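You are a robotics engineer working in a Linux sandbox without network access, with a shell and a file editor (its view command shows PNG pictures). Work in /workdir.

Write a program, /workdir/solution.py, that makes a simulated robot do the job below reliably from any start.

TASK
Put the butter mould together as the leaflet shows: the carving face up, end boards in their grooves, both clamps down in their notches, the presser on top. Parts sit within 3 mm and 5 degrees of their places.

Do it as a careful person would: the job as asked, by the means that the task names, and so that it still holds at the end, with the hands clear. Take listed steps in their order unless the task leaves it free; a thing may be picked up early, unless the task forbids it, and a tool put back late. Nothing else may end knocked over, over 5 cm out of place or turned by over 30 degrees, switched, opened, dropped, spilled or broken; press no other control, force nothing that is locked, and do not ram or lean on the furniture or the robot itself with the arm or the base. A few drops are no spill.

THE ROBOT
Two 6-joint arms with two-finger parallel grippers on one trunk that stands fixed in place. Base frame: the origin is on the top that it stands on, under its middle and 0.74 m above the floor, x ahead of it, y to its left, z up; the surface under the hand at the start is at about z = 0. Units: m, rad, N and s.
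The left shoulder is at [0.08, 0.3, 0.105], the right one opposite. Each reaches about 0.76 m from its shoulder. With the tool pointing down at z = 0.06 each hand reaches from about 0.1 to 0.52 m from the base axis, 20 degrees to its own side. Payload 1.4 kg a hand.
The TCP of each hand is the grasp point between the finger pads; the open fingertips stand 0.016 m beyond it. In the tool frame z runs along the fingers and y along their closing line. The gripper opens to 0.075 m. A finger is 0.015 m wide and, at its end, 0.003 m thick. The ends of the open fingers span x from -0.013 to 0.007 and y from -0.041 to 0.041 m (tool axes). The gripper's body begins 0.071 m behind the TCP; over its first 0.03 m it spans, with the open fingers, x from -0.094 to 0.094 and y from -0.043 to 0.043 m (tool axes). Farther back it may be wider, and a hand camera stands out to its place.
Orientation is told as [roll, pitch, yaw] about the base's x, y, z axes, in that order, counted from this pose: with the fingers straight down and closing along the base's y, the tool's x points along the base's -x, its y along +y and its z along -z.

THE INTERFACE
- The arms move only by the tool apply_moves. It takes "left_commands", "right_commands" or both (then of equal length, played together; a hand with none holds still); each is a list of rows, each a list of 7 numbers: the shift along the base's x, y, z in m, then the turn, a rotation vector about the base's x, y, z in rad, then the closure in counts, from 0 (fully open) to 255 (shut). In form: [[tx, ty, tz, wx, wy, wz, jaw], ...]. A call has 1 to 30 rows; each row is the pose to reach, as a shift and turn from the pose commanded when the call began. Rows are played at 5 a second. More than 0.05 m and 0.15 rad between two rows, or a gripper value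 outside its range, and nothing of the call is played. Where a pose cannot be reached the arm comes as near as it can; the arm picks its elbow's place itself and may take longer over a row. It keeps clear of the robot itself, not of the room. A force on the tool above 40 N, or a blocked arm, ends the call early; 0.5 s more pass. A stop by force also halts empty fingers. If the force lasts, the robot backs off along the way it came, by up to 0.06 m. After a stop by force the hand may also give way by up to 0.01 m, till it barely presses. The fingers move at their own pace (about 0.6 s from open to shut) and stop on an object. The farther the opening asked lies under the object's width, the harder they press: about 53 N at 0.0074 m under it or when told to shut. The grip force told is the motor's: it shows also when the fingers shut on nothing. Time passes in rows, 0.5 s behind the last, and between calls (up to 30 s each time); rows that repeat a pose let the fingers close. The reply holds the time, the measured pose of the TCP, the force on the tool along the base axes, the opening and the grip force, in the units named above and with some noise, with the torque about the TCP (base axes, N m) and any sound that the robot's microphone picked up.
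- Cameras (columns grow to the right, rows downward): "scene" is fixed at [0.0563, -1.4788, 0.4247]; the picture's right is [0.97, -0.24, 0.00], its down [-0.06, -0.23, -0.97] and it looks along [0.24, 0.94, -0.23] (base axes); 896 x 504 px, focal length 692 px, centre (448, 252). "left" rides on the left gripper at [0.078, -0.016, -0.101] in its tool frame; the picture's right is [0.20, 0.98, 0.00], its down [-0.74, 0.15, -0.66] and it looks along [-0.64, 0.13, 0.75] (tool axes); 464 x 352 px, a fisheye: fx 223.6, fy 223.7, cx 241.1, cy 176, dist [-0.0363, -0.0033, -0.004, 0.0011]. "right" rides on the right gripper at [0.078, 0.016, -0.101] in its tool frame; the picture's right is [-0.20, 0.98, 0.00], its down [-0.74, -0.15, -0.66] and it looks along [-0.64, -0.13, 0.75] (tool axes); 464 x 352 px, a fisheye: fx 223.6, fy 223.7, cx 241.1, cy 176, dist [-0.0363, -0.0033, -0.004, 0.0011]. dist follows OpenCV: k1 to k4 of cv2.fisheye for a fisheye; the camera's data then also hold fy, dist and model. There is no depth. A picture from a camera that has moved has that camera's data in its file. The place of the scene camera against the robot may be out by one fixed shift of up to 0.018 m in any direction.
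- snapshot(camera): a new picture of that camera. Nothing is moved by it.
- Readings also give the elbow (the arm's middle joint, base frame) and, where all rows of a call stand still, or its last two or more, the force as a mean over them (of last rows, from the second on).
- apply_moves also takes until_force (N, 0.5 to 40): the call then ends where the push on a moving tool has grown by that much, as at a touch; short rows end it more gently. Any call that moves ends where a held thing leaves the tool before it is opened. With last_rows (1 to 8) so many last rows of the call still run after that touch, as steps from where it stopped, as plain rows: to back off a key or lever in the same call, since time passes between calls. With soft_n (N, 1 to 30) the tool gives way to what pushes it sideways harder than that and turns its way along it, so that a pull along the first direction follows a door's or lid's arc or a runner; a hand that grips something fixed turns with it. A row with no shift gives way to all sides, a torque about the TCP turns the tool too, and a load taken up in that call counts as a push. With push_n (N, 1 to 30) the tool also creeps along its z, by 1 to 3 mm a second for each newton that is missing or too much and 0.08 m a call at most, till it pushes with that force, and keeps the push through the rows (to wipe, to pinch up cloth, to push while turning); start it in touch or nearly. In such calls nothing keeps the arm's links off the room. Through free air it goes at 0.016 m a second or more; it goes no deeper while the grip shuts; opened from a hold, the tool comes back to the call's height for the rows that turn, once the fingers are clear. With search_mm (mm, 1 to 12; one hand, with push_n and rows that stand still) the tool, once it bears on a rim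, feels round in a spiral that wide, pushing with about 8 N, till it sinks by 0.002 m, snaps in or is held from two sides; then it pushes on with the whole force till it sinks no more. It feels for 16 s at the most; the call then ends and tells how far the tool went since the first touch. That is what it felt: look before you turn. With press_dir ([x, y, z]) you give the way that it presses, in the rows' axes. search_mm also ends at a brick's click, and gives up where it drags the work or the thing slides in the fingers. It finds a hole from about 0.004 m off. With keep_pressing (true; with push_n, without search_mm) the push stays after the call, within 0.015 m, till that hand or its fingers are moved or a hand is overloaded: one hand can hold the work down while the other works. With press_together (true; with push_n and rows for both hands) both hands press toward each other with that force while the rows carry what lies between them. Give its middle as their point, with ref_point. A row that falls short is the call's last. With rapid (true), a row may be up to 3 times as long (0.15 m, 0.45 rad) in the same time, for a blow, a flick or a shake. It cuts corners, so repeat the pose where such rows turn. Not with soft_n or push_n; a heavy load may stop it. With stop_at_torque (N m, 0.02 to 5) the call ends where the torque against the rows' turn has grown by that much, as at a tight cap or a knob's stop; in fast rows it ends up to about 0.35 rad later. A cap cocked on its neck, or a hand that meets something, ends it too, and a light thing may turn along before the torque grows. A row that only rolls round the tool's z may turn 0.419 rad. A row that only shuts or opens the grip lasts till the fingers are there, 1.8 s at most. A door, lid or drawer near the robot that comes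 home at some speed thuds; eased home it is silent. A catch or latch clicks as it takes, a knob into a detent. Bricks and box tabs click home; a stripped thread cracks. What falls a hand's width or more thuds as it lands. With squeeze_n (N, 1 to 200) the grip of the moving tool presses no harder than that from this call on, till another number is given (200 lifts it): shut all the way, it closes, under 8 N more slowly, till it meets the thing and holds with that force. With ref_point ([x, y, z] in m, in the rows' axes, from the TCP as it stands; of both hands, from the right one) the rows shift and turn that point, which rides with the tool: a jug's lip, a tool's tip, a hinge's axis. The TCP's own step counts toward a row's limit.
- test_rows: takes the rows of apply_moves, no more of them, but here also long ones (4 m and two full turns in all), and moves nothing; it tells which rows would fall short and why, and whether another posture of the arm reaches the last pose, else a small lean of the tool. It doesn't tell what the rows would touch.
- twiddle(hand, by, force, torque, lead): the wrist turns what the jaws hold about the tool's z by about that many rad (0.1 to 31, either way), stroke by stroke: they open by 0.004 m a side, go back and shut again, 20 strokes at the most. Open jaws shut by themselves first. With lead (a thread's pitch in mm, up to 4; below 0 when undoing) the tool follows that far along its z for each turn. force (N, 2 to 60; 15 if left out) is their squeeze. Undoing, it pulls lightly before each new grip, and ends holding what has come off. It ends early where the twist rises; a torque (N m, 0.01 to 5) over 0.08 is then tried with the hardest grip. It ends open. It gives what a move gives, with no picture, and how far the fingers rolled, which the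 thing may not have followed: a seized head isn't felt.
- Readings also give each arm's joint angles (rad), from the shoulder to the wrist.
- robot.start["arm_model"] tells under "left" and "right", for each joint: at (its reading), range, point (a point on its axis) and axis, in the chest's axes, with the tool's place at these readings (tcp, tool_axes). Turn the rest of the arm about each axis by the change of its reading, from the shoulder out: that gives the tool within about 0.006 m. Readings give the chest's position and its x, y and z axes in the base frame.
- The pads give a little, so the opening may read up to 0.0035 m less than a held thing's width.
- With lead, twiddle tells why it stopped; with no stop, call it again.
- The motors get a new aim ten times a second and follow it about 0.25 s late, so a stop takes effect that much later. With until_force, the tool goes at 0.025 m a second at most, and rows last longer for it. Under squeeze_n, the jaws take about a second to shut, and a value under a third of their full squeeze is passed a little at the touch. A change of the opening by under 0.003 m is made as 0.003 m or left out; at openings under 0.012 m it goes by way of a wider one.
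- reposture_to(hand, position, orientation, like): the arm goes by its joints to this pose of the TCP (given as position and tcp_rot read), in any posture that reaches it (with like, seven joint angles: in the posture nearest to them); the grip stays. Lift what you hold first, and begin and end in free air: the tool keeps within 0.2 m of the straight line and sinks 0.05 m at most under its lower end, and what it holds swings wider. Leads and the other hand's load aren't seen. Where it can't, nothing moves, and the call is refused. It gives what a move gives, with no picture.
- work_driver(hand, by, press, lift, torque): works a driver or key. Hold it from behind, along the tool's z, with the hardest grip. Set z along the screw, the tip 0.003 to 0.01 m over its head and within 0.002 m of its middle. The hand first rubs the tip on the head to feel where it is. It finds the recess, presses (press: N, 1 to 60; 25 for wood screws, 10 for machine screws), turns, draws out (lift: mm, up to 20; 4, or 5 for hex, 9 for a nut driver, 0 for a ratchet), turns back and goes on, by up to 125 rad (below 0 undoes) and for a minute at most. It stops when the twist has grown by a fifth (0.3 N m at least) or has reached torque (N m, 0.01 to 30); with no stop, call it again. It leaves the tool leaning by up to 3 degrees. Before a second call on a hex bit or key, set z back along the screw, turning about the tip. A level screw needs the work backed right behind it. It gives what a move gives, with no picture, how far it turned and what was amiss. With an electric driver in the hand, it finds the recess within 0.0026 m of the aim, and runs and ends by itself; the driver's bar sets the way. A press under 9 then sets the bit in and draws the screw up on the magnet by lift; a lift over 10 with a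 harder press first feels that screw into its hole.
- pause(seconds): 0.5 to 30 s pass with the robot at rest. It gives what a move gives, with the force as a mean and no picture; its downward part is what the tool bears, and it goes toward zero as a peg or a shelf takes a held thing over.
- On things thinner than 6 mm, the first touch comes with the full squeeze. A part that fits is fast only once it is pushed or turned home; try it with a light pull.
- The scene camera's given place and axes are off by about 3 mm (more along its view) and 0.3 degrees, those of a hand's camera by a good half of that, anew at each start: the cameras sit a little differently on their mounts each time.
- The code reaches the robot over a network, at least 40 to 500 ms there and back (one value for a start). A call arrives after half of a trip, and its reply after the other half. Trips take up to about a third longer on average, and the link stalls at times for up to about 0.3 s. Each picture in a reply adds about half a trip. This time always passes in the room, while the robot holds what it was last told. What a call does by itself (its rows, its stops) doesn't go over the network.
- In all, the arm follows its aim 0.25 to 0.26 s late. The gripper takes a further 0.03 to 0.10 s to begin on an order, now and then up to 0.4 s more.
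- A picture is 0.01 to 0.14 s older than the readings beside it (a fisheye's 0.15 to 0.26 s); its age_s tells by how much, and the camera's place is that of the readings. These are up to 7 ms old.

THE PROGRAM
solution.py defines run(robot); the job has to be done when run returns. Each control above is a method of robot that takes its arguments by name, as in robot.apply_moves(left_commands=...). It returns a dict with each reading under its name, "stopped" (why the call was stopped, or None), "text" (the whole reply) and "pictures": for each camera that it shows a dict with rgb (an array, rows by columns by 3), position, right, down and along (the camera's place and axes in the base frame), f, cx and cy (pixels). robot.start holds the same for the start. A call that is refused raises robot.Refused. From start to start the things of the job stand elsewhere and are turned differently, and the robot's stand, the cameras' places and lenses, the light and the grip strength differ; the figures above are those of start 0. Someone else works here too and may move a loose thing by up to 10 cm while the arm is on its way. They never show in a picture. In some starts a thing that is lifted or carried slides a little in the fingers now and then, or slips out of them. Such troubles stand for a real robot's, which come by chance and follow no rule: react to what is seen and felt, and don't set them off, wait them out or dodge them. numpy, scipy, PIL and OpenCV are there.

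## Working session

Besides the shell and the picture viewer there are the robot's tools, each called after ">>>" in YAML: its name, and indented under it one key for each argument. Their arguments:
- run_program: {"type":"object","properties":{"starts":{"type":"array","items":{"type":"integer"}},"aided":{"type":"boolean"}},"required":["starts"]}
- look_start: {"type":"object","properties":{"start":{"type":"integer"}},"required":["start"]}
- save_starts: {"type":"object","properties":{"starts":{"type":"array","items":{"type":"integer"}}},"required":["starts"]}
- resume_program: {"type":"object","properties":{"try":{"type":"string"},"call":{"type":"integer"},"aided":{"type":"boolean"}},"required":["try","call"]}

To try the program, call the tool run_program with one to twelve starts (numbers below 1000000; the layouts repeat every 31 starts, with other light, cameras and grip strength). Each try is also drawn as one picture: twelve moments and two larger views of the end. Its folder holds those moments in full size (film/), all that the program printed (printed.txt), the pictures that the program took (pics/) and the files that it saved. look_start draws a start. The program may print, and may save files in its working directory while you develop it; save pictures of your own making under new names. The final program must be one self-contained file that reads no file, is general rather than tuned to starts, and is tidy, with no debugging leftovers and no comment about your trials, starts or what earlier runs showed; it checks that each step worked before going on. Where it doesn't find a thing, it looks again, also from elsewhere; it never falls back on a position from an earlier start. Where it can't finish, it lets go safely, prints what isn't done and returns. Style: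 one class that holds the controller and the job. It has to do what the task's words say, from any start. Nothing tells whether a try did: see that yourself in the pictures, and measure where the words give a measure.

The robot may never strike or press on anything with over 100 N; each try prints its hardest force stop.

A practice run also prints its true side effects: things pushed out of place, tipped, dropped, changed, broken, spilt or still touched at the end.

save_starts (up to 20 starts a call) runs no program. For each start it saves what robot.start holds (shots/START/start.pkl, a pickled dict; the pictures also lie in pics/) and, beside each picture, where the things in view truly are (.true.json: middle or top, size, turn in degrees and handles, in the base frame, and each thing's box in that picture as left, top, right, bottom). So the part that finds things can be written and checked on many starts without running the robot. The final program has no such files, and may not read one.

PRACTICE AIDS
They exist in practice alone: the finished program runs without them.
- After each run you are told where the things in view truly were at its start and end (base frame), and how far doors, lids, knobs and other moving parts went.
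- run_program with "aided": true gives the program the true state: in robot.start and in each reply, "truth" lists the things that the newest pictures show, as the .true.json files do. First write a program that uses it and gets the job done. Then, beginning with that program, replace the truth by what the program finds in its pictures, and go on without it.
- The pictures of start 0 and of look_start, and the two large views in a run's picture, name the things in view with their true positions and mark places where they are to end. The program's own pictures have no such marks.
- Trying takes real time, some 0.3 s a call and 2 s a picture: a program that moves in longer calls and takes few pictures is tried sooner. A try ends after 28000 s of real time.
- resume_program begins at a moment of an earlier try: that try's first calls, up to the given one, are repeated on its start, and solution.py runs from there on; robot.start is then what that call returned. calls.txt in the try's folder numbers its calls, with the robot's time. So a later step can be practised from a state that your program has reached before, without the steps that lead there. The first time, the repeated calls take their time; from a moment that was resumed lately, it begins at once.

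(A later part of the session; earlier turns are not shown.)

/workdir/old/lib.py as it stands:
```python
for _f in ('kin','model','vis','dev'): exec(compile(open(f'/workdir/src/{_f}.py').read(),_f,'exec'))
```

View /workdir/v/a.png

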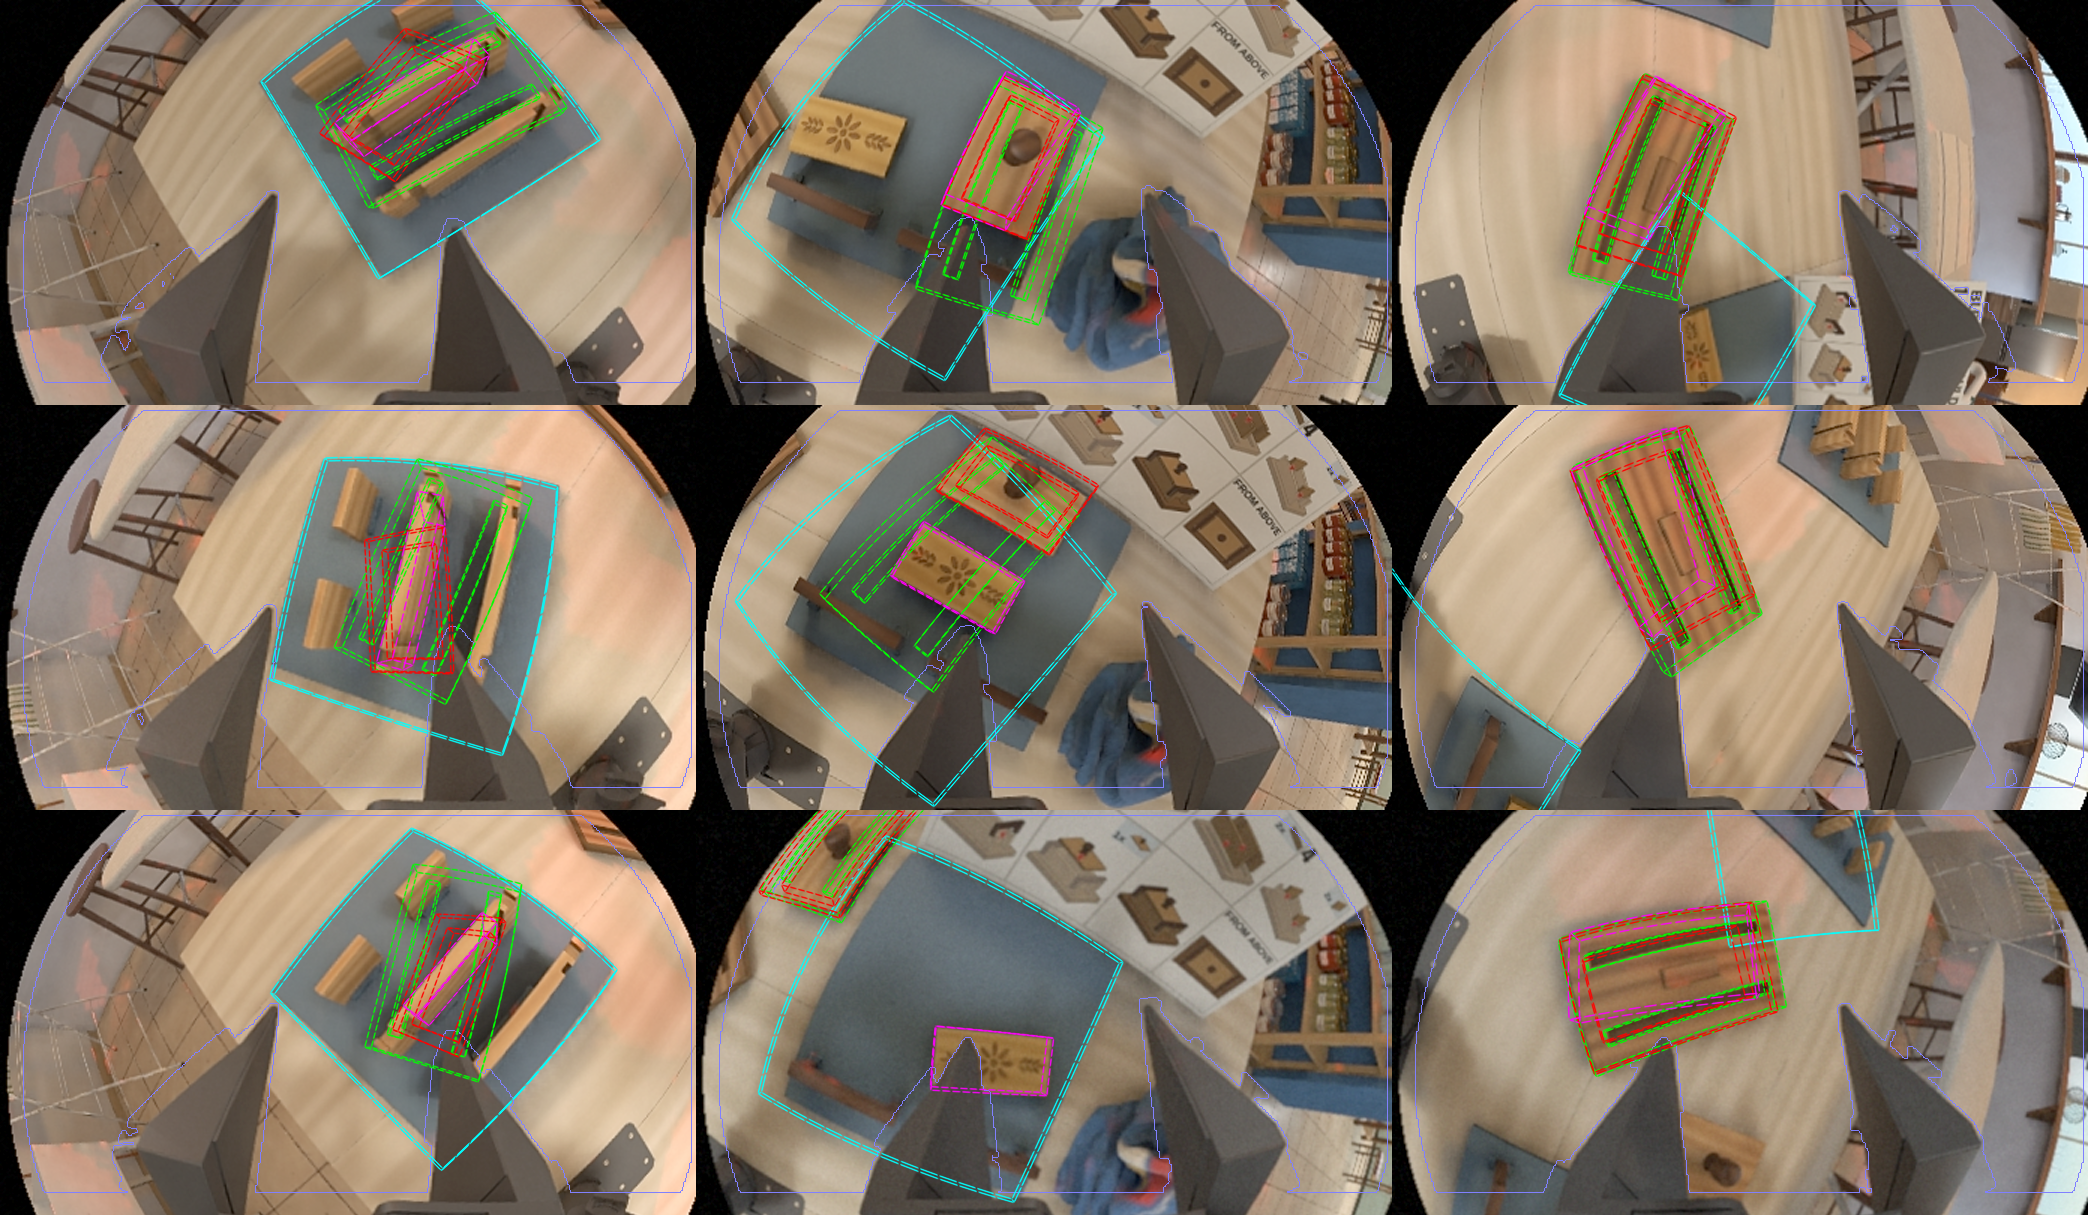

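```bash
cd /workdir && ls -la && wc -l src/*.py && cat mk.sh lib.py && cat src/kin.py
```

```text
total 100
drwxr-xr-x 10 agent agent 4096 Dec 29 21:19 .
drwxr-xr-x 22 root  root  4096 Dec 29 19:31 ..
-rw-r--r--  1 agent agent 3178 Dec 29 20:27 calib.py
-rw-r--r--  1 agent agent 1904 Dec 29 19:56 errm.py
-rw-r--r--  1 agent agent 2144 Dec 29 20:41 fake.py
-rw-r--r--  1 agent agent  194 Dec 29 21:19 lib.py
-rwxr-xr-x  1 agent agent  157 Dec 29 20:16 mk.sh
drwxr-xr-x  3 agent agent 4096 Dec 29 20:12 old
drwxr-xr-x  2 agent agent 4096 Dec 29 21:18 old2
drwxr-xr-x  2 agent agent 4096 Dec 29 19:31 pics
-rw-r--r--  1 agent agent  751 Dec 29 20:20 plantest.py
-rw-r--r--  1 agent agent 2848 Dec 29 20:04 reach.py
drwxr-xr-x 23 agent agent 4096 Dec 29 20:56 runs
drwxr-xr-x 33 agent agent 4096 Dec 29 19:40 shots
-rw-r--r--  1 agent agent  518 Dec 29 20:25 show.py
-rw-r--r--  1 agent agent  451 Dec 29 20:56 solution.py
drwxr-xr-x  2 agent agent 4096 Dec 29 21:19 src
drwxr-xr-x  3 agent agent 4096 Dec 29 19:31 start0
-rw-r--r--  1 agent agent  860 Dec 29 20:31 t1.py
-rw-r--r--  1 agent agent  731 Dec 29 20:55 t2.py
-rw-r--r--  1 agent agent 1207 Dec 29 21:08 t3.py
-rw-r--r--  1 agent agent 1825 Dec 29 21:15 t4.py
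-rw-r--r--  1 agent agent 1172 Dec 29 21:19 t5.py
drwxr-xr-x  2 agent agent 4096 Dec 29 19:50 v
-rw-r--r--  1 agent agent 1145 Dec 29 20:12 vp.py
  361 src/ctl.py
   74 src/dev.py
   32 src/exp1.py
   16 src/exp2.py
   34 src/exp3.py
   39 src/exp4.py
   44 src/exp5.py
  242 src/job.py
  126 src/kin.py
  158 src/model.py
   96 src/srch.py
   31 src/tools.py
  205 src/vis.py
 1458 total
#!/bin/bash
cd /workdir; f=""; for n in "$@"; do f="$f src/$n.py"; done; cat $f > solution.py; python3 -c "import ast;ast.parse(open('solution.py').read())"
import sys,glob,pickle,time
for _f in ('kin','model','vis','srch'): exec(compile(open(f'/workdir/src/{_f}.py').read(),f'/workdir/src/{_f}.py','exec'))
exec(open('/workdir/src/tools.py').read())
"""Puts the butter mould together: print plate, sides, end boards, clamps, presser.

The hand cameras find every part by fitting its edges, and the same fits calibrate the soft arms.
Lengths are in metres and angles in radians unless said otherwise; poses are 4 x 4 matrices.
"""
from itertools import product
from types import SimpleNamespace

import cv2
import numpy as np
from scipy.spatial.transform import Rotation

SIGN = {"left": 1.0, "right": -1.0}
OTHER = {"left": "right", "right": "left"}
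JOINT_LOW = np.array([-2.58, -1.535, 0.035, -1.535, 0.035, -2.059])
JOINT_HIGH = np.array([2.58, 2.059, 3.054, 1.535, 3.106, 2.059])
FRICTION = np.radians([0.2, 0.65, 0.5, 0.38, 0.22, 0.33])
TOOL_DOWN = np.diag([-1.0, 1.0, -1.0, 1.0])
TRAVEL_HEIGHT = 0.11
FULL_OPEN = 0.075
FINGERTIP = 0.016
# Spread of an arm's errors: foot (shift, turn), joint zeros, sag under gravity, camera mount (shift, turn).
ARM_ERRORS = np.r_[[0.012] * 3, [0.02] * 3, [0.045] * 6, [0.008] * 4, [0.0018] * 3, [0.005] * 3]


def pose(shift=(0, 0, 0), turn=(0, 0, 0)):
    """Poses from shifts and rotation vectors."""
    shift, turn = np.broadcast_arrays(np.asarray(shift, float), np.asarray(turn, float))
    T = np.zeros(shift.shape[:-1] + (4, 4))
    T[..., :3, :3] = Rotation.from_rotvec(turn.reshape(-1, 3).copy()).as_matrix().reshape(turn.shape + (3,))
    T[..., :3, 3], T[..., 3, 3] = shift, 1
    return T


def twist(t):
    return pose(t[..., :3], t[..., 3:])


def untwist(T):
    turn = Rotation.from_matrix(T[..., :3, :3].reshape(-1, 3, 3)).as_rotvec().reshape(T.shape[:-2] + (3,))
    return np.concatenate([T[..., :3, 3], turn], -1)


def flat(x, y, z, yaw):
    return pose((x, y, z), (0, 0, yaw))


def raised(T, height):
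    return pose(np.multiply.outer(height, (0, 0, 1))) @ T


def inv(T):
    return np.linalg.inv(T)


def apply(T, points):
    return np.asarray(points) @ T[..., :3, :3].swapaxes(-1, -2) + T[..., None, :3, 3]


def yaw_of(T):
    return np.arctan2(T[1, 0], T[0, 0])


def norm(v):
    return np.linalg.norm(v, axis=-1)


def forward(hand, q):
    """The frames of the six joints (turn, shoulder, elbow, pitch, swing, roll) and, last, of the tool."""
    links = ((0.06, 0.3 * SIGN[hand], 0.105), (0.02, 0, 0), (0, 0, 0.264), (-0.06, 0, 0.245), (0, 0, 0.074), (0, 0, 0))
    axes = np.array([(0, 0, 1), (0, 1, 0), (0, 1, 0), (0, 1, 0), (-1, 0, 0), (0, 0, 1)])
    steps = pose(links, (q - (0, 0, 0, 0, np.pi / 2, 0))[..., None] * axes)
    frames = [steps[..., 0, :, :]]
    for k in range(1, 6):
        frames.append(frames[-1] @ steps[..., k, :, :])
    return frames + [frames[-1] @ pose((0.044, 0, 0.1663))]


def joints(hand, T):
    """Joint angles for tool poses; out of reach, the elbow is straight."""
    x, z = T[..., :3, 0], T[..., :3, 2]
    w = T[..., :3, 3] - 0.044 * x - 0.1663 * z - (0.06, 0.3 * SIGN[hand], 0.105)
    turn = np.arctan2(w[..., 1], w[..., 0])
    c, s = np.cos(turn), np.sin(turn)
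    swing = np.arcsin(np.clip(z[..., 1] * c - z[..., 0] * s, -1, 1))
    phi = np.arctan2(z[..., 0] * c + z[..., 1] * s, z[..., 2]) % (2 * np.pi)
    r = np.hypot(w[..., 0], w[..., 1]) - 0.02 - 0.074 * np.sin(phi)
    h = w[..., 2] - 0.074 * np.cos(phi)
    upper, fore = 0.264, np.hypot(0.06, 0.245)
    bend = np.arccos(np.clip((r * r + h * h - upper ** 2 - fore ** 2) / (2 * upper * fore), -1, 1))
    shoulder = np.arctan2(r, h) - np.arctan2(fore * np.sin(bend), upper + fore * np.cos(bend))
    elbow = bend + np.arctan2(0.06, 0.245)
    x0 = np.stack([c * np.cos(phi), s * np.cos(phi), -np.sin(phi)], -1)
    roll = np.arctan2((np.cross(x0, x) * z).sum(-1), (x0 * x).sum(-1))
    return np.stack([turn, shoulder, elbow, phi - shoulder - elbow, np.pi / 2 + swing, roll], -1)


def margin(q):
    """How far joint angles stay from their limits and from a stretched arm."""
    return np.minimum(np.minimum(q - JOINT_LOW, JOINT_HIGH - q).min(-1), (q[..., 2] - 0.5) * 0.5)


def skew(q, errors):
    """What the joints of an arm with these errors truly add to their readings q."""
    upper = 0.264 * np.sin(q[..., 1])
    fore = 0.252 * np.sin(q[..., 1] + q[..., 2] - 0.24)
    phi = q[..., 1:4].sum(-1)
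    wrist = np.sin(phi) * (0.074 + 0.05 * np.sin(q[..., 4]))
    loads = (27 * upper + 16 * fore + 11 * wrist, 16 * fore + 11 * wrist, 11 * wrist, 0.55 * np.cos(q[..., 4]) * np.cos(phi))
    sag = np.stack(loads, -1) * errors[..., 12:16]
    return errors[..., 6:12] + np.pad(sag, [(0, 0)] * (sag.ndim - 1) + [(1, 1)])


def footing(hand, errors):
    """How an arm with these errors is displaced as a whole."""
    foot = pose((0.06, 0.3 * SIGN[hand], 0))
    return foot @ twist(errors[..., :6]) @ inv(foot)


def read_joints(reply, hand):
    """The joint angles in a reply, averaged with those that its tool pose implies."""
    T = pose(reply[hand + "_position"], Rotation.from_euler("xyz", reply[hand + "_tcp_rot"]).as_rotvec()) @ TOOL_DOWN
    s = SIGN[hand]
    q = np.array(reply[hand + "_joint angles"])[[0, 1, 3, 4, 5, 6]] * (-s, 1, 1, 1, s, -s) + (0, 0, 0, 0, np.pi / 2 * (1 - s), 0)
    implied = joints(hand, T)
    return (q + implied) / 2 if np.abs(q - implied).max() < 0.01 else q
```

```bash
cd /workdir && cat src/model.py
```

```text
def box_gaps(points, T, boxes):
    """Distances from points to the nearest of some boxes in the frame T; below zero inside one."""
    out = np.abs(apply(inv(T), points)[..., None, :] - boxes.mean(-1)) - (boxes[..., 1] - boxes[..., 0]) / 2
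    return (norm(np.maximum(out, 0)) + np.minimum(out.max(-1), 0)).min(-1)


def hand_balls(hand, width):
    """Balls (x, y, z, radius) that cover a gripper, in its tool frame."""
    t = np.linspace(0, 1, 8)[:, None]
    ribs = (((6, 0, 16), (6, 0, -65)), ((6, 3, 16), (6, 27, -65)), ((-9, 1.5, 16), (-55, 3, -42)))
    finger = np.concatenate([np.array(a) * (1 - t) + np.array(b) * t for a, b in ribs]) + (0, width * 500, 0)
    fingers = np.pad(np.concatenate([finger, finger * (1, -1, 1)]), ((0, 0), (0, 1)))
    body = [(x, y, -92, 26) for x in (-68, -20) for y in (-22, 22)]
    body += [(30, 0, -100, 25), (72, -16 * SIGN[hand], -108, 30), (-44, 0, -130, 48), (-44, 0, -180, 48)]
    return np.concatenate([fingers, body]) / 1000


def solid(blocks, cuts=(), tone=1.0, plain=(), piece=9.0):
    """A shape made of blocks less cuts (x0, x1, y0, y1, z0, z1 in mm), with short pieces of its edges.

    Plain blocks take room but show no edges to fit; the tone is 1 for wood and -1 for the grey boards.
    """
    blocks = np.array(blocks, float).reshape(-1, 3, 2)
    cuts = np.array(cuts, float).reshape(-1, 3, 2)
    grid = [np.unique(np.concatenate([blocks, cuts])[:, a]) for a in range(3)]
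    cells = np.stack(np.meshgrid(*[(g[1:] + g[:-1]) / 2 for g in grid], indexing="ij"), -1)

    def inside(bs):
        return ((cells[..., None, :] > bs[:, :, 0]) & (cells[..., None, :] < bs[:, :, 1])).all(-1).any(-1)

    full = inside(blocks) & ~inside(cuts)
    boxes, left = list(np.array(plain, float).reshape(-1, 3, 2)), full.copy()
    while left.any():
        span = [[i, i + 1] for i in np.argwhere(left)[0]]
        for a in range(3):
            for end, step in ((1, 1), (0, -1)):
                while 0 <= span[a][end] + step <= full.shape[a]:
                    span[a][end] += step
                    if not full[tuple(slice(*s) for s in span)].all():
                        span[a][end] -= step
                        break
        left[tuple(slice(*s) for s in span)] = False
        boxes.append(np.array([grid[a][span[a]] for a in range(3)]))
    edges = []
    for a in range(3):
        b, c = [k for k in range(3) if k != a]
        f = np.pad(full, 1).transpose(a, b, c).astype(int)
        sharp = (f[:, 1:, 1:] + f[:, :-1, 1:] + f[:, 1:, :-1] + f[:, :-1, :-1]) % 2
        for j, k in np.argwhere(sharp.any(0)):
            for i0, i1 in np.flatnonzero(np.diff(sharp[:, j, k])).reshape(-1, 2):
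                e = np.zeros((2, 3))
                e[:, a], e[:, b], e[:, c] = grid[a][[i0, i1]], grid[b][j], grid[c][k]
                edges.append(e)
    mid, half = [], []
    for p, q in edges:
        length = np.linalg.norm(q - p)
        n = max(1, round(length / piece))
        for i in range(n):
            mid.append(p + (q - p) * (i + 0.5) / n)
            half.append((q - p) / length * max(length / n / 2 - 1.2, 0.6))
    boxes, mid = np.array(boxes) / 1000, np.array(mid) / 1000
    low, high = blocks[..., 0].min(0) / 1000, blocks[..., 1].max(0) / 1000
    core = np.random.default_rng(0).uniform(low, high, (200, 3))
    skin = np.concatenate([np.array(edges).reshape(-1, 3) / 1000, mid])
    skin = skin[np.unique(np.round(skin / 0.012 + 0.01), axis=0, return_index=True)[1]]
    return SimpleNamespace(boxes=boxes, mid=mid, half=np.array(half) / 1000, skin=skin, tone=tone, middle=(low + high) / 2, size=high - low,
                           corners=np.array(list(product(*zip(low, high)))), core=core[box_gaps(core, np.eye(4), boxes) < 0][:40])


def centred(lx, ly, z0, z1, x=0.0, y=0.0):
    return (x - lx / 2, x + lx / 2, y - ly / 2, y + ly / 2, z0, z1)


SHAPES = dict(
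    base=solid([centred(220, 124, 1, 22)], [centred(181.2, 14, 12, 22, y=y) for y in (34.6, -34.6)], plain=[centred(60, 20, 22, 28)]),
    plate=solid([centred(109, 55, 0, 16)]),
    side=solid([centred(180, 13, 0, 68)],
               [centred(11, 10, 0, 68, x, 6.5) for x in (60.1, -60.1)] + [centred(13, 13, 60, 68, x) for x in (78.2, -78.2)]),
    end=solid([centred(65, 10, 0, 58)]),
    clamp=solid([centred(105, 12, 0, 52)], [centred(83.4, 12, 0, 31.5)]),
    presser=solid([centred(108, 53, 0, 20), centred(132, 82, 12, 20)], plain=[centred(24, 24, 20, 60)]),
    rack=solid([centred(270, 280, 0, 8)], tone=-1.0, piece=20.0,
               plain=[centred(104, 24, 8, 17, y=y) for y in (-95, -25)] + [centred(44, 21, 8, 17, x, 55) for x in (-58, 58)]),
    tray=solid([centred(270, 280, 0, 8)], tone=-1.0, piece=20.0, plain=[centred(14, 23, 8, 15, x, -100) for x in (-113, -19, 19, 113)]))
HALF_TURN = flat(0, 0, 0, np.pi)
CUBE = pose(turn=Rotation.create_group("O").as_rotvec())

# The things that lie flat on the table and serve to calibrate the arms, each with the parts that stand in its holders.
LANDMARKS = dict(
    rack=[("side", flat(0, y, 0.008, np.pi)) for y in (-0.095, -0.025)] + [("end", flat(x, 0.055, 0.008, 0)) for x in (0.058, -0.058)],
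    tray=[("clamp", flat(x, -0.1, 0.008, 0)) for x in (0.066, -0.066)],
    base=[])
# The leaflet's steps: each part and its seats in the base's frame.
STEPS = dict(
    plate=[flat(0, 0, 0.022, 0)],
    side=[flat(0, -0.0346, 0.012, 0), flat(0, 0.0346, 0.012, np.pi)],
    end=[flat(x, 0, 0.022, np.pi / 2) for x in (0.0601, -0.0601)],
    clamp=[flat(x, 0, 0.042, np.pi / 2) for x in (0.0782, -0.0782)],
    presser=[flat(0, 0, 0.068, 0)])
# Per part: the block that is pinched (mm) and how deep the fingertips go on it, how much wider than it the fingers come
# and leave, and the heights over its seat at which it has to find an opening.
PARTS = dict(
    base=SimpleNamespace(pinch=centred(60, 55.2, 12, 22), depth=0.008, come=0.011, leave=0.010, entries=()),
    plate=SimpleNamespace(pinch=centred(109, 55, 0, 16), depth=0.030, come=0.014, leave=0.014, entries=(0.007,)),
    side=SimpleNamespace(pinch=centred(180, 13, 0, 68), depth=0.036, come=0.023, leave=0.017, entries=(0.010,)),
    end=SimpleNamespace(pinch=centred(65, 10, 0, 58), depth=0.034, come=0.024, leave=0.018, entries=(0.058,)),
    clamp=SimpleNamespace(pinch=centred(105, 12, 30.5, 52), depth=0.020, come=0.022, leave=0.007, entries=(0.038, 0.008)),
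    presser=SimpleNamespace(pinch=centred(0, 27, 20, 60), depth=0.026, come=0.028, leave=0.028, entries=(0.012,)))

# Boxes to keep clear of: the table, the robot's trunk and its arms' feet; in the tray's frame, the leaflet behind it and
# the cloth at its side; and, as long as the tray is not found, the far half of the table.
FIXTURES = np.array([(-1000, 2000, -2000, 2000, -100, 0), (-100, 55, -60, 60, 0, 600), (10, 110, 250, 350, 0, 150),
                     (10, 110, -350, -250, 0, 150)]).reshape(-1, 3, 2) / 1000
BESIDE_TRAY = np.array([(-150, 300, 148 + 25 * k, 400, 0, 45 * (k + 1)) for k in range(6)]
                       + [(165 + 25 * k, 400, -190, 80, 0, 42 * (k + 1)) for k in range(3)]).reshape(-1, 3, 2) / 1000
FAR_HALF = np.array([(430 + 25 * k, 1000, -1000, 1000, 0, 45 * (k + 1)) for k in range(6)]).reshape(-1, 3, 2) / 1000
# The places that the cameras look at, one after the other, to cover the table within reach.
OUTLOOKS = ((0.33, 0.22), (0.33, -0.44), (0.28, -0.13), (0.35, 0.55))

# How far a thing may be from where it is believed to be: one-sigma shifts, and turns in degrees, in its own frame.
LOOSE = ((0.005, 0.005, 0.004), (3, 3, 3))
FLAT = ((0.004, 0.004, 0), (0, 0, 2))
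IN_HOLDER = ((0.0015, 0.0005, 0.0002), (1, 0.2, 0.5))
IN_SEAT = ((0.0005, 0.0005, 0.0003), (0.8, 0.2, 0.3))
LET_GO = ((0.001, 0.001, 0.002), (1, 1, 0.5))
IN_HAND = ((0.0007, 0.0012, 0.0007), (0.5, 0.5, 0.5))
SLID = ((0.003, 0.001, 0.007), (0.5, 4, 0.5))


def grips_on(kind):
    """All ways to pinch a part, in its own frame.

    Each has the tool's pose, the way along which the hand comes, its depth and width, a cost, and whether it suits the seat.
    """
    part, shape = PARTS[kind], SHAPES[kind]
    box = np.reshape(part.pinch, (3, 2)) / 1000
    yaws = dict(base=(0, 180), presser=range(0, 360, 30)).get(kind)
    found = []
    for turn in CUBE if yaws is None else [flat(0, 0, 0, np.radians(yaw)) for yaw in yaws]:
        length, width, height = np.diff(box)[:, 0] @ np.abs((turn if yaws is None else np.eye(4))[:3, :3])
        if width > FULL_OPEN - 0.005:
            continue
        top = yaws is not None or (turn[2, 2] > 0.9 and abs(turn[1, 1]) > 0.9)
        for shift, tilt in product(np.unique(np.arange(-2, 3) * 0.14 * length), np.radians(np.arange(-30, 41, 5))):
            depth = min(part.depth, height - 0.0015 - 0.008 * abs(tilt))
            tool = pose(box.mean(1)) @ turn @ pose((shift, 0, height / 2 - depth), (0, -tilt, 0)) @ TOOL_DOWN @ pose((0, 0, -FINGERTIP))
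            found.append((tool, turn[:3, 2], depth, width, 0.15 * abs(tilt) + 2.5 * abs(shift), top))
    fields = [("tool", float, (4, 4)), ("way", float, 3), ("depth", float), ("width", float), ("cost", float), ("top", bool)]
    grips = np.rec.array(found, dtype=fields)
    pads = apply(grips.tool, np.multiply.outer(grips.width / 2 - 0.002, [(0, 1, 0), (0, -1, 0)]) + (0, 0, FINGERTIP - 0.004))
    body = hand_balls("left", 0)[-8:]
    free = (box_gaps(apply(grips.tool, body[:, :3]), np.eye(4), shape.boxes) - body[:, 3]).min(1) > 0.005
    return grips[free & (box_gaps(pads, np.eye(4), shape.boxes).max(1) < 0.002)]


GRIPS = {kind: grips_on(kind) for kind in PARTS}
```

```bash
cd /workdir && cat src/vis.py src/srch.py
```

```text
def project(pic, P):
    """Pixels of points given in a hand camera's frame."""
    r = np.maximum(np.hypot(P[..., 0], P[..., 1]), 1e-9)
    a = np.arctan2(r, P[..., 2])
    a2, k = a * a, pic["dist"]
    s = a * (1 + a2 * (k[0] + a2 * (k[1] + a2 * (k[2] + a2 * k[3])))) / r
    return np.stack([pic["f"] * s * P[..., 0] + pic["cx"], pic["fy"] * s * P[..., 1] + pic["cy"]], -1)


def rays(pic, uv):
    """Unit rays of pixels in a hand camera's frame."""
    x, y = (uv[..., 0] - pic["cx"]) / pic["f"], (uv[..., 1] - pic["cy"]) / pic["fy"]
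    d = np.maximum(np.hypot(x, y), 1e-9)
    a, k = d, pic["dist"]
    for _ in range(6):
        a2 = a * a
        a = d / (1 + a2 * (k[0] + a2 * (k[1] + a2 * (k[2] + a2 * k[3]))))
    s = np.sin(a) / d
    return np.stack([x * s, y * s, np.cos(a)], -1)


def camera_pose(pic):
    return pose(pic["position"], Rotation.from_matrix(np.array([pic["right"], pic["down"], pic["along"]]).T).as_rotvec())


def freedom(shift, turn, frame=np.eye(4)):
    """Columns of one-sigma twists: shifts along and turns (degrees) about the axes of a frame."""
    R, p = frame[:3, :3], frame[:3, 3]
    cols = [np.r_[R[:, a], 0, 0, 0] * s for a, s in enumerate(shift) if s]
    cols += [np.r_[np.cross(p, R[:, a]), R[:, a]] * np.radians(s) for a, s in enumerate(turn) if s]
    return np.array(cols).reshape(-1, 6).T


def warmth(colour):
    """How much redder than blue colours are: most for wood, least for the trays."""
    return np.log((colour[..., 0].clip(0) + 6) / (colour[..., 2].clip(0) + 6))


def view_mask(pic, mount, width):
    """Pixels that show the room and not the fingers or the rim of the lens."""
    h, w = pic["rgb"].shape[:2]
    mask = np.zeros((h, w), np.uint8)
    cv2.circle(mask, (round(pic["cx"]), round(pic["cy"])), 228, 1, -1)
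    mask[256:], mask[:2], mask[:, :2], mask[:, -2:] = 0, 0, 0, 0
    fingers = np.zeros((h, w), np.uint8)
    corners = np.array([(8, 0, 18), (8, 5, 18), (-9, 0, 18), (-9, 5, 18), (8, 0, -75), (8, 29, -75), (8, 29, -52), (-65, 0, -55), (-65, 8, -55)]) / 1000
    t = np.linspace(0, 1, 5)[:, None, None, None]
    hull = (corners[:, None] * t + corners[None] * (1 - t)).reshape(-1, 3)
    for s in (1, -1):
        uv = project(pic, apply(inv(mount), (hull + (0, width / 2, 0)) * (1, s, 1)))
        cv2.fillConvexPoly(fingers, cv2.convexHull(np.round(uv).astype(np.int32)), 1)
    core = cv2.erode(fingers, np.ones((1, 29), np.uint8))
    smooth = cv2.blur(pic["rgb"].astype(np.float32), (3, 3))
    warm, light = warmth(smooth), smooth.sum(-1)
    plain = (core & mask) > 0
    other = (warm > np.median(warm[plain]) + 0.35) | (light > 2 * np.median(light[plain]))
    return cv2.erode(mask & ~(core | fingers & ~other), np.ones((3, 3), np.uint8))


def cast(bodies, poses, directions):
    """Depth and index of the body that each camera ray meets first (-1 for none)."""
    depth, which = np.full(len(directions), np.inf), np.full(len(directions), -1)
    for i, (body, T) in enumerate(zip(bodies, poses)):
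        d = directions @ T[:3, :3]
        d = np.where(np.abs(d) < 1e-9, 1e-9, d)
        ends = (SHAPES[body["kind"]].boxes - inv(T)[:3, 3, None])[None] / d[:, None, :, None]
        enter = np.minimum(ends[..., 0], ends[..., 1]).max(-1)
        leave = np.maximum(ends[..., 0], ends[..., 1]).min(-1)
        hit = np.where((enter < leave) & (enter > 0), enter, np.inf).min(-1)
        which[hit < depth] = i
        depth = np.minimum(depth, hit)
    return depth, which


def seen_edges(view, bodies, poses):
    """The pieces of edge that the camera should see, with their pixels and normals."""
    pic, mask = view["pic"], view["mask"]
    used = [i for i, b in enumerate(bodies) if not b.get("hides")]
    owner = np.concatenate([np.full(len(SHAPES[bodies[i]["kind"]].mid), i) for i in used])
    index = np.concatenate([np.arange(len(SHAPES[bodies[i]["kind"]].mid)) for i in used])
    mid = np.concatenate([apply(poses[i], SHAPES[bodies[i]["kind"]].mid) for i in used])
    half = np.concatenate([SHAPES[bodies[i]["kind"]].half @ poses[i][:3, :3].T for i in used])
    P = mid[:, None] + half[:, None] * np.linspace(-1, 1, 5)[:, None]
    uv = project(pic, P)
    along = uv[:, -1] - uv[:, 0]
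    length = np.linalg.norm(along, axis=1)
    px = np.clip(np.round(uv).astype(int), 0, np.array(mask.shape[::-1]) - 1)
    keep = np.flatnonzero(mask[px[..., 1], px[..., 0]].all(1) & (length > 1.2))
    ends = P[keep][:, ::2].reshape(-1, 3)
    far = np.linalg.norm(ends, axis=1)
    clear = cast(bodies, poses, ends / far[:, None])[0] > far - 0.0007
    keep = keep[clear.reshape(-1, 3).all(1)]
    normal = along[keep, ::-1] * (1, -1) / length[keep, None]
    uv = uv[keep]
    beside = uv[:, 2, None] + normal[:, None] * np.array([-2.5, 2.5])[:, None]
    tones = np.array([SHAPES[b["kind"]].tone for b in bodies] + [0.0])
    tone = tones[cast(bodies, poses, rays(pic, beside.reshape(-1, 2)))[1]].reshape(-1, 2)
    gap = uv[None, :, 2] - uv[:, None, 2]
    across = np.abs((gap * normal[:, None]).sum(-1))
    crowd = (across < 2.2) & ((normal @ normal.T) ** 2 > 0.9) & (norm(gap) < 0.7 * length[keep] + 2)
    mid, half = mid[keep], half[keep]
    line = np.linalg.norm(np.cross(mid[None] - mid[:, None], half[:, None]), axis=-1) < 4e-4 * np.linalg.norm(half, axis=1)[:, None]
    return dict(owner=owner[keep], index=index[keep], P=mid, uv=uv, normal=normal, step=np.sign(tone[:, 1] - tone[:, 0]),
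                weight=np.minimum(length[keep] / 6, 1) * np.where((crowd & ~line).any(1), 0.25, 1.0))


def edge_peaks(view, edges, reach, count=5):
    """For each piece of edge, the offsets (pixels) and strengths of the sharpest steps across it."""
    n = len(edges["uv"])
    d = np.arange(-reach - 4, reach + 4.1, 0.5)
    at = (edges["uv"][:, :, None] + edges["normal"][:, None, None] * d[:, None]).astype(np.float32).reshape(n * 5, -1, 2)
    colour = cv2.remap(view["image"], at, None, cv2.INTER_CUBIC).reshape(n, 5, -1, 3).mean(1)
    valid = cv2.remap(view["mask"], at, None, cv2.INTER_NEAREST).reshape(n, 5, -1).all(1)[:, 8:-8]
    slope = colour[:, 3:] - colour[:, :-3]
    slope = (slope[:, 1:] + slope[:, :-1]) / 2
    size = np.linalg.norm(slope, axis=-1)
    here, before, after = size[:, 6:-6], size[:, 5:-7], size[:, 7:-5]
    level = np.linalg.norm(colour[:, 8:-8], axis=-1) + 40
    sharp = np.maximum(here - np.minimum(size[:, :-12], size[:, 12:]), 0) / level
    strength = sharp ** 2 / (sharp ** 2 + 0.035 ** 2)
    warm = warmth(colour)
    rise = (warm[:, 12:-4] - warm[:, 4:-12]) * edges["step"][:, None]
    strength *= np.where(edges["step"][:, None] != 0, np.clip(rise / 0.2, 0.1, 1), 0.6)
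    strength *= (here > before) & (here >= after) & valid
    offset = d[8:-8] + 0.25 * (after - before) / np.maximum(2 * here - before - after, 1e-6)
    best = np.argsort(-strength, 1)[:, :count]
    strength = np.take_along_axis(strength, best, 1)
    return np.where(strength > 0, np.take_along_axis(offset, best, 1), 0), strength


def fit(view, bodies, tries=80, rivals=4):
    """Fits the camera's pose and those of the bodies to the edges in a picture.

    view["C"] and each body's "T" are first guesses, and "free" holds their one-sigma twists.
    A body that is "held" has its pose in the camera's frame, the others in the room's.
    """
    frees = [view["free"]] + [b.get("free", np.zeros((6, 0))) for b in bodies]
    first = np.cumsum([0] + [f.shape[1] for f in frees])
    size = first[-1]
    rng = np.random.default_rng(0)

    def place(u):
        moves = [twist(f @ u[a:b]) for f, a, b in zip(frees, first, first[1:])]
        C = view["C"] @ moves[0]
        own = [b["T"] @ m for b, m in zip(bodies, moves[1:])]
        return C, own, [T if b.get("held") else inv(C) @ T for b, T in zip(bodies, own)]

    def slopes(edges, poses):
        P, J = edges["P"], np.zeros((len(edges["P"]), size))
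        g = np.stack([((project(view["pic"], P + e) - edges["uv"][:, 2]) * edges["normal"]).sum(1) for e in np.eye(3) * 1e-5], 1) / 1e-5
        for i, (b, T) in enumerate(zip(bodies, poses)):
            m = edges["owner"] == i
            own = g[m] @ T[:3, :3]
            J[m, first[i + 1]:first[i + 2]] = np.hstack([own, np.cross(apply(inv(T), P[m]), own)]) @ frees[i + 1]
            if not b.get("held"):
                J[m, :first[1]] = -np.hstack([g[m], np.cross(P[m], g[m])]) @ frees[0]
        return J

    def descend(u, reach, scatter, widths):
        """Fits from u and from starts scattered about it; returns all fits, their scores and what they rest on."""
        poses = place(u)[2]
        edges = seen_edges(view, bodies, poses)
        if len(edges["P"]) < 5:
            return None
        J = slopes(edges, poses)
        spread = np.percentile(norm(J), 85)
        if reach is None:
            reach, widths = np.clip(2.5 * spread, 6, 36), np.geomspace(np.clip(spread / 2, 2, 6), 1.2, 7)
        else:
            scatter = min(1.0, scatter / spread)
        offset, strength = edge_peaks(view, edges, round(reach), 6 if reach > 10 else 3)
        U = u + scatter * rng.normal(size=(tries if scatter else 1, size))
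        U[0] = u
        for s in widths:
            near = strength * np.exp(-0.5 * ((offset - ((U - u) @ J.T)[..., None]) / s) ** 2)
            total = near.sum(-1) + 1e-12
            w = edges["weight"] * total / (total + 0.25) / max(s, 0.7) ** 2
            H = (J.T * w[:, None]) @ J + np.eye(size)
            U = np.linalg.solve(H, ((w * ((near * offset).sum(-1) / total + J @ u)) @ J)[..., None])[..., 0]
        near = (strength * np.exp(-0.5 * ((offset - ((U - u) @ J.T)[..., None]) / 0.9) ** 2)).max(-1)
        score = (edges["weight"] * (np.log1p(near / 0.25) - 0.6)).sum(1) - 0.5 * (U ** 2).sum(1)
        order = np.argsort(-score)
        return dict(U=U[order], u=U[order[0]], score=score[order[0]], near=near[order[0]], H=H[order[0]], edges=edges, J=J)

    coarse = descend(np.zeros(size), None, 1.0, None)
    if coarse is None:
        return None
    starts, fits = [], []
    for u in coarse["U"]:
        if len(starts) < rivals and all(np.percentile(np.abs(coarse["J"] @ (u - v)), 90) > 2.5 for v in starts):
            starts.append(u)
            found = descend(u, 10, 4, np.geomspace(2.5, 0.9, 6))
            fits.append(found and descend(found["u"], 4, 0, (1.2, 0.9, 0.7)))
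    best = max(filter(None, fits), key=lambda found: found["score"], default=None)
    for _ in range(2):
        best = best and descend(best["u"], 4, 0, (0.7, 0.6, 0.6))
    if best is None:
        return None
    edges = best["edges"]
    cover = np.bincount(edges["owner"], edges["weight"], len(bodies))
    hits = np.bincount(edges["owner"], edges["weight"] * np.minimum(best["near"] / 0.4, 1), len(bodies))
    C, own, _ = place(best["u"])
    return dict(best, C=C, T=own, cover=cover, match=hits / np.maximum(cover, 1e-6), cov=inv(best["H"]), first=first)


def clues(view, bodies):
    """What a picture shows beyond some known bodies: maps of wood, of grey board, and of edges by their direction."""
    pic, mask, C = view["pic"], view["mask"] > 0, view["C"]
    h, w = mask.shape
    directions = rays(pic, np.stack(np.meshgrid(np.arange(0.5, w, 2), np.arange(0.5, h, 2)), -1))
    poses = [b["T"] if b.get("held") else inv(C) @ b["T"] for b in bodies]
    tones = np.array([SHAPES[b["kind"]].tone for b in bodies] + [0.0])
    known = tones[cast(bodies, poses, directions.reshape(-1, 3))[1]].reshape(directions.shape[:2])
    down = directions @ C[:3, :3].T
    ground = C[:2, 3] - down[..., :2] * C[2, 3] / np.minimum(down[..., 2:], -1e-3)
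    known, ground = known.repeat(2, 0).repeat(2, 1), ground.repeat(2, 0).repeat(2, 1)
    table = mask & (np.abs(ground - (0.3, 0)) < (0.33, 0.8)).all(-1)
    smooth = cv2.GaussianBlur(view["image"], (0, 0), 0.8)
    warm, light = warmth(smooth), np.log(smooth.sum(-1) + 10)
    bare = table & (light > np.percentile(light[table], 60))
    warm, light = warm - np.median(warm[bare]), light - np.median(light[bare])
    wood = np.clip((warm - 0.25 + np.clip(-0.4 * light - 0.3, 0, 0.25)) / 0.1, -1, 1)
    board = np.where(wood > 0, 0, np.clip((-warm - 0.15) / 0.1, -1, 1))
    fresh = np.ones((h, w), np.float32)
    if bodies:
        lines = seen_edges(view, [dict(b, hides=False) for b in bodies], poses)["uv"]
        cv2.polylines(fresh, np.round(lines[:, 2:3] + 1.4 * (lines[:, ::4] - lines[:, 2:3])).astype(np.int32), False, 0.3, 3)
    slope = np.stack(np.gradient(smooth, axis=(1, 0)), -1) / (norm(smooth) + 40)[..., None, None]
    edges = []
    for angle in np.arange(8) * np.pi / 8:
        along = np.array([np.cos(angle), np.sin(angle)])
        stroke = cv2.line(np.zeros((7, 7), np.float32), *(np.round(3 + s * along).astype(int).tolist() for s in (-3, 3)), 1)
        step = norm(cv2.filter2D(slope @ (along[::-1] * (1, -1)), -1, stroke / stroke.sum()))
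        step = np.maximum(step - 1.5 * cv2.filter2D(norm(slope @ along), -1, stroke / stroke.sum()), 0)
        ridge = step > 0.6 * cv2.dilate(step, np.ones((5, 5), np.uint8))
        edges.append((fresh * ridge * step ** 2 / (step ** 2 + 0.012 ** 2)).astype(np.float32))
    blurred = [[(cv2.GaussianBlur(cv2.dilate(e, np.ones((k, k), np.uint8)), (0, 0), 0.5 * k) - 0.35) * mask for e in edges] for k in (5, 3, 1)]
    return dict(edges=np.array(blurred), colour={1.0: np.where(known > 0, np.minimum(wood, 0.1), wood) * mask,
                                                 -1.0: np.where(known < 0, -1, board) * mask}, ground=ground, table=table)


def likeness(view, clue, shape, T, level):
    """How well a shape at poses T (of its middle, in the camera's frame) fits the clues, in pixels of edge."""
    pic, half = view["pic"], shape.size / 2
    last = np.array(view["mask"].shape[::-1]) - 1
    eye = -(T[:, None, :3, 3] @ T[:, :3, :3])[:, 0]
    u, v = np.round(project(pic, apply(T, shape.core - shape.middle))).astype(int).clip(0, last).T
    area = np.abs(eye) @ (shape.size.prod() / shape.size) * pic["f"] ** 2 / norm(eye) ** 3
    score = area * clue["colour"][shape.tone][v, u].mean(0) / 15
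    for axis, a, b in product(range(3), (1, -1), (1, -1)):
        signs = np.roll((0, a, b), axis)
        shown = np.flatnonzero((eye * signs > half).any(1))
        ticks = np.linspace(-1, 1, 2 * int(np.ceil(6 * half[axis] / half.max())) + 1)
        uv = project(pic, apply(T[shown], (signs + np.outer(ticks, np.eye(3)[axis])) * half))
        run = np.diff(uv[:, ::2], axis=1)
        u, v = np.moveaxis(np.round(uv[:, 1::2]).astype(int).clip(0, last), -1, 0)
        direction = np.round(np.arctan2(run[..., 1], run[..., 0]) * 8 / np.pi).astype(int) % 8
        score[shown] += (norm(run) * clue["edges"][level, direction, v, u]).sum(1)
    return score


def search(view, clue, kind, spot, rng, count=40000):
    """The likeliest poses of a thing near a spot, lying on any of its faces or leaning, the best first."""
    shape, C = SHAPES[kind], view["C"]
    near = clue["table"] & (norm(clue["ground"] - spot) < 0.3) & (clue["colour"][shape.tone] > -0.5)
    if not near.any():
        return []
    v, u = np.nonzero(near)
    chance = np.maximum(clue["colour"][shape.tone][near], 0.15)
    picked = rng.choice(len(u), count, p=chance / chance.sum())
    down = rays(view["pic"], np.c_[u, v][picked]) @ C[:3, :3].T
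    T = pose(turn=np.outer(rng.uniform(0, 2 * np.pi, count), (0, 0, 1)))
    support, sway = np.zeros(count), 0.3
    if kind not in LANDMARKS:
        support, sway = rng.choice((0, 0.008, 0.022, 0.04, 0.08), count, p=(0.3, 0.35, 0.2, 0.1, 0.05)), 1.0
        lean = rng.uniform(-0.7, 0.7, count) * (rng.random(count) < 0.4) * (0.4 if kind == "presser" else 1)
        T = T @ pose(turn=lean[:, None] * np.eye(3)[rng.integers(2, size=count)])
    if kind not in LANDMARKS and kind != "presser":
        chance = np.abs(CUBE[:, 2, :3]) @ (1 / shape.size)
        T = T @ CUBE[rng.choice(len(CUBE), count, p=chance / chance.sum())]
    height = support + np.abs(T[:, 2, :3]) @ shape.size / 2
    T[:, :3, 3] = C[:3, 3] + down * ((height - C[2, 3]) / down[:, 2])[:, None]
    T = inv(C) @ T
    score = np.concatenate([likeness(view, clue, shape, some, 0) for some in np.array_split(T, 10)])
    for keep, level, size in ((400, 0, 2.0), (300, 0, 1.4), (200, 1, 1.0), (150, 1, 0.7), (100, 2, 0.5), (100, 2, 0.35), (100, 2, 0.25)):
        T = T[np.argsort(-score)[:keep]]
        steps = size * rng.normal(size=(keep, 30, 6)) * (0.003, 0.003, 0.003, 0.04 * sway, 0.04 * sway, 0.04) * (rng.random((keep, 30, 6)) < 0.6)
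        steps[:, 0] = 0
        tried = T[:, None] @ twist(steps)
        low = C[2] @ tried
        low = low[..., 3] - np.abs(low[..., :3]) @ shape.size / 2
        score = likeness(view, clue, shape, tried.reshape(-1, 4, 4), level).reshape(keep, -1)
        score -= 3000 * np.maximum(np.maximum(-low - 0.015, low - (0.02 if kind in LANDMARKS else 0.095)), 0)
        T, score = tried[np.arange(keep), score.argmax(1)], score.max(1)
    found, corners = [], shape.corners - shape.middle
    for i in np.argsort(-score):
        if score[i] > max(20, 0.6 * score.max()) and all(box_gaps(apply(T[i], corners), F, np.c_[corners[0], corners[-1]][None]).max() > 0.008 for F in found):
            found.append(T[i])
    return [C @ F @ pose(-shape.middle) for F in found[:4]]
```

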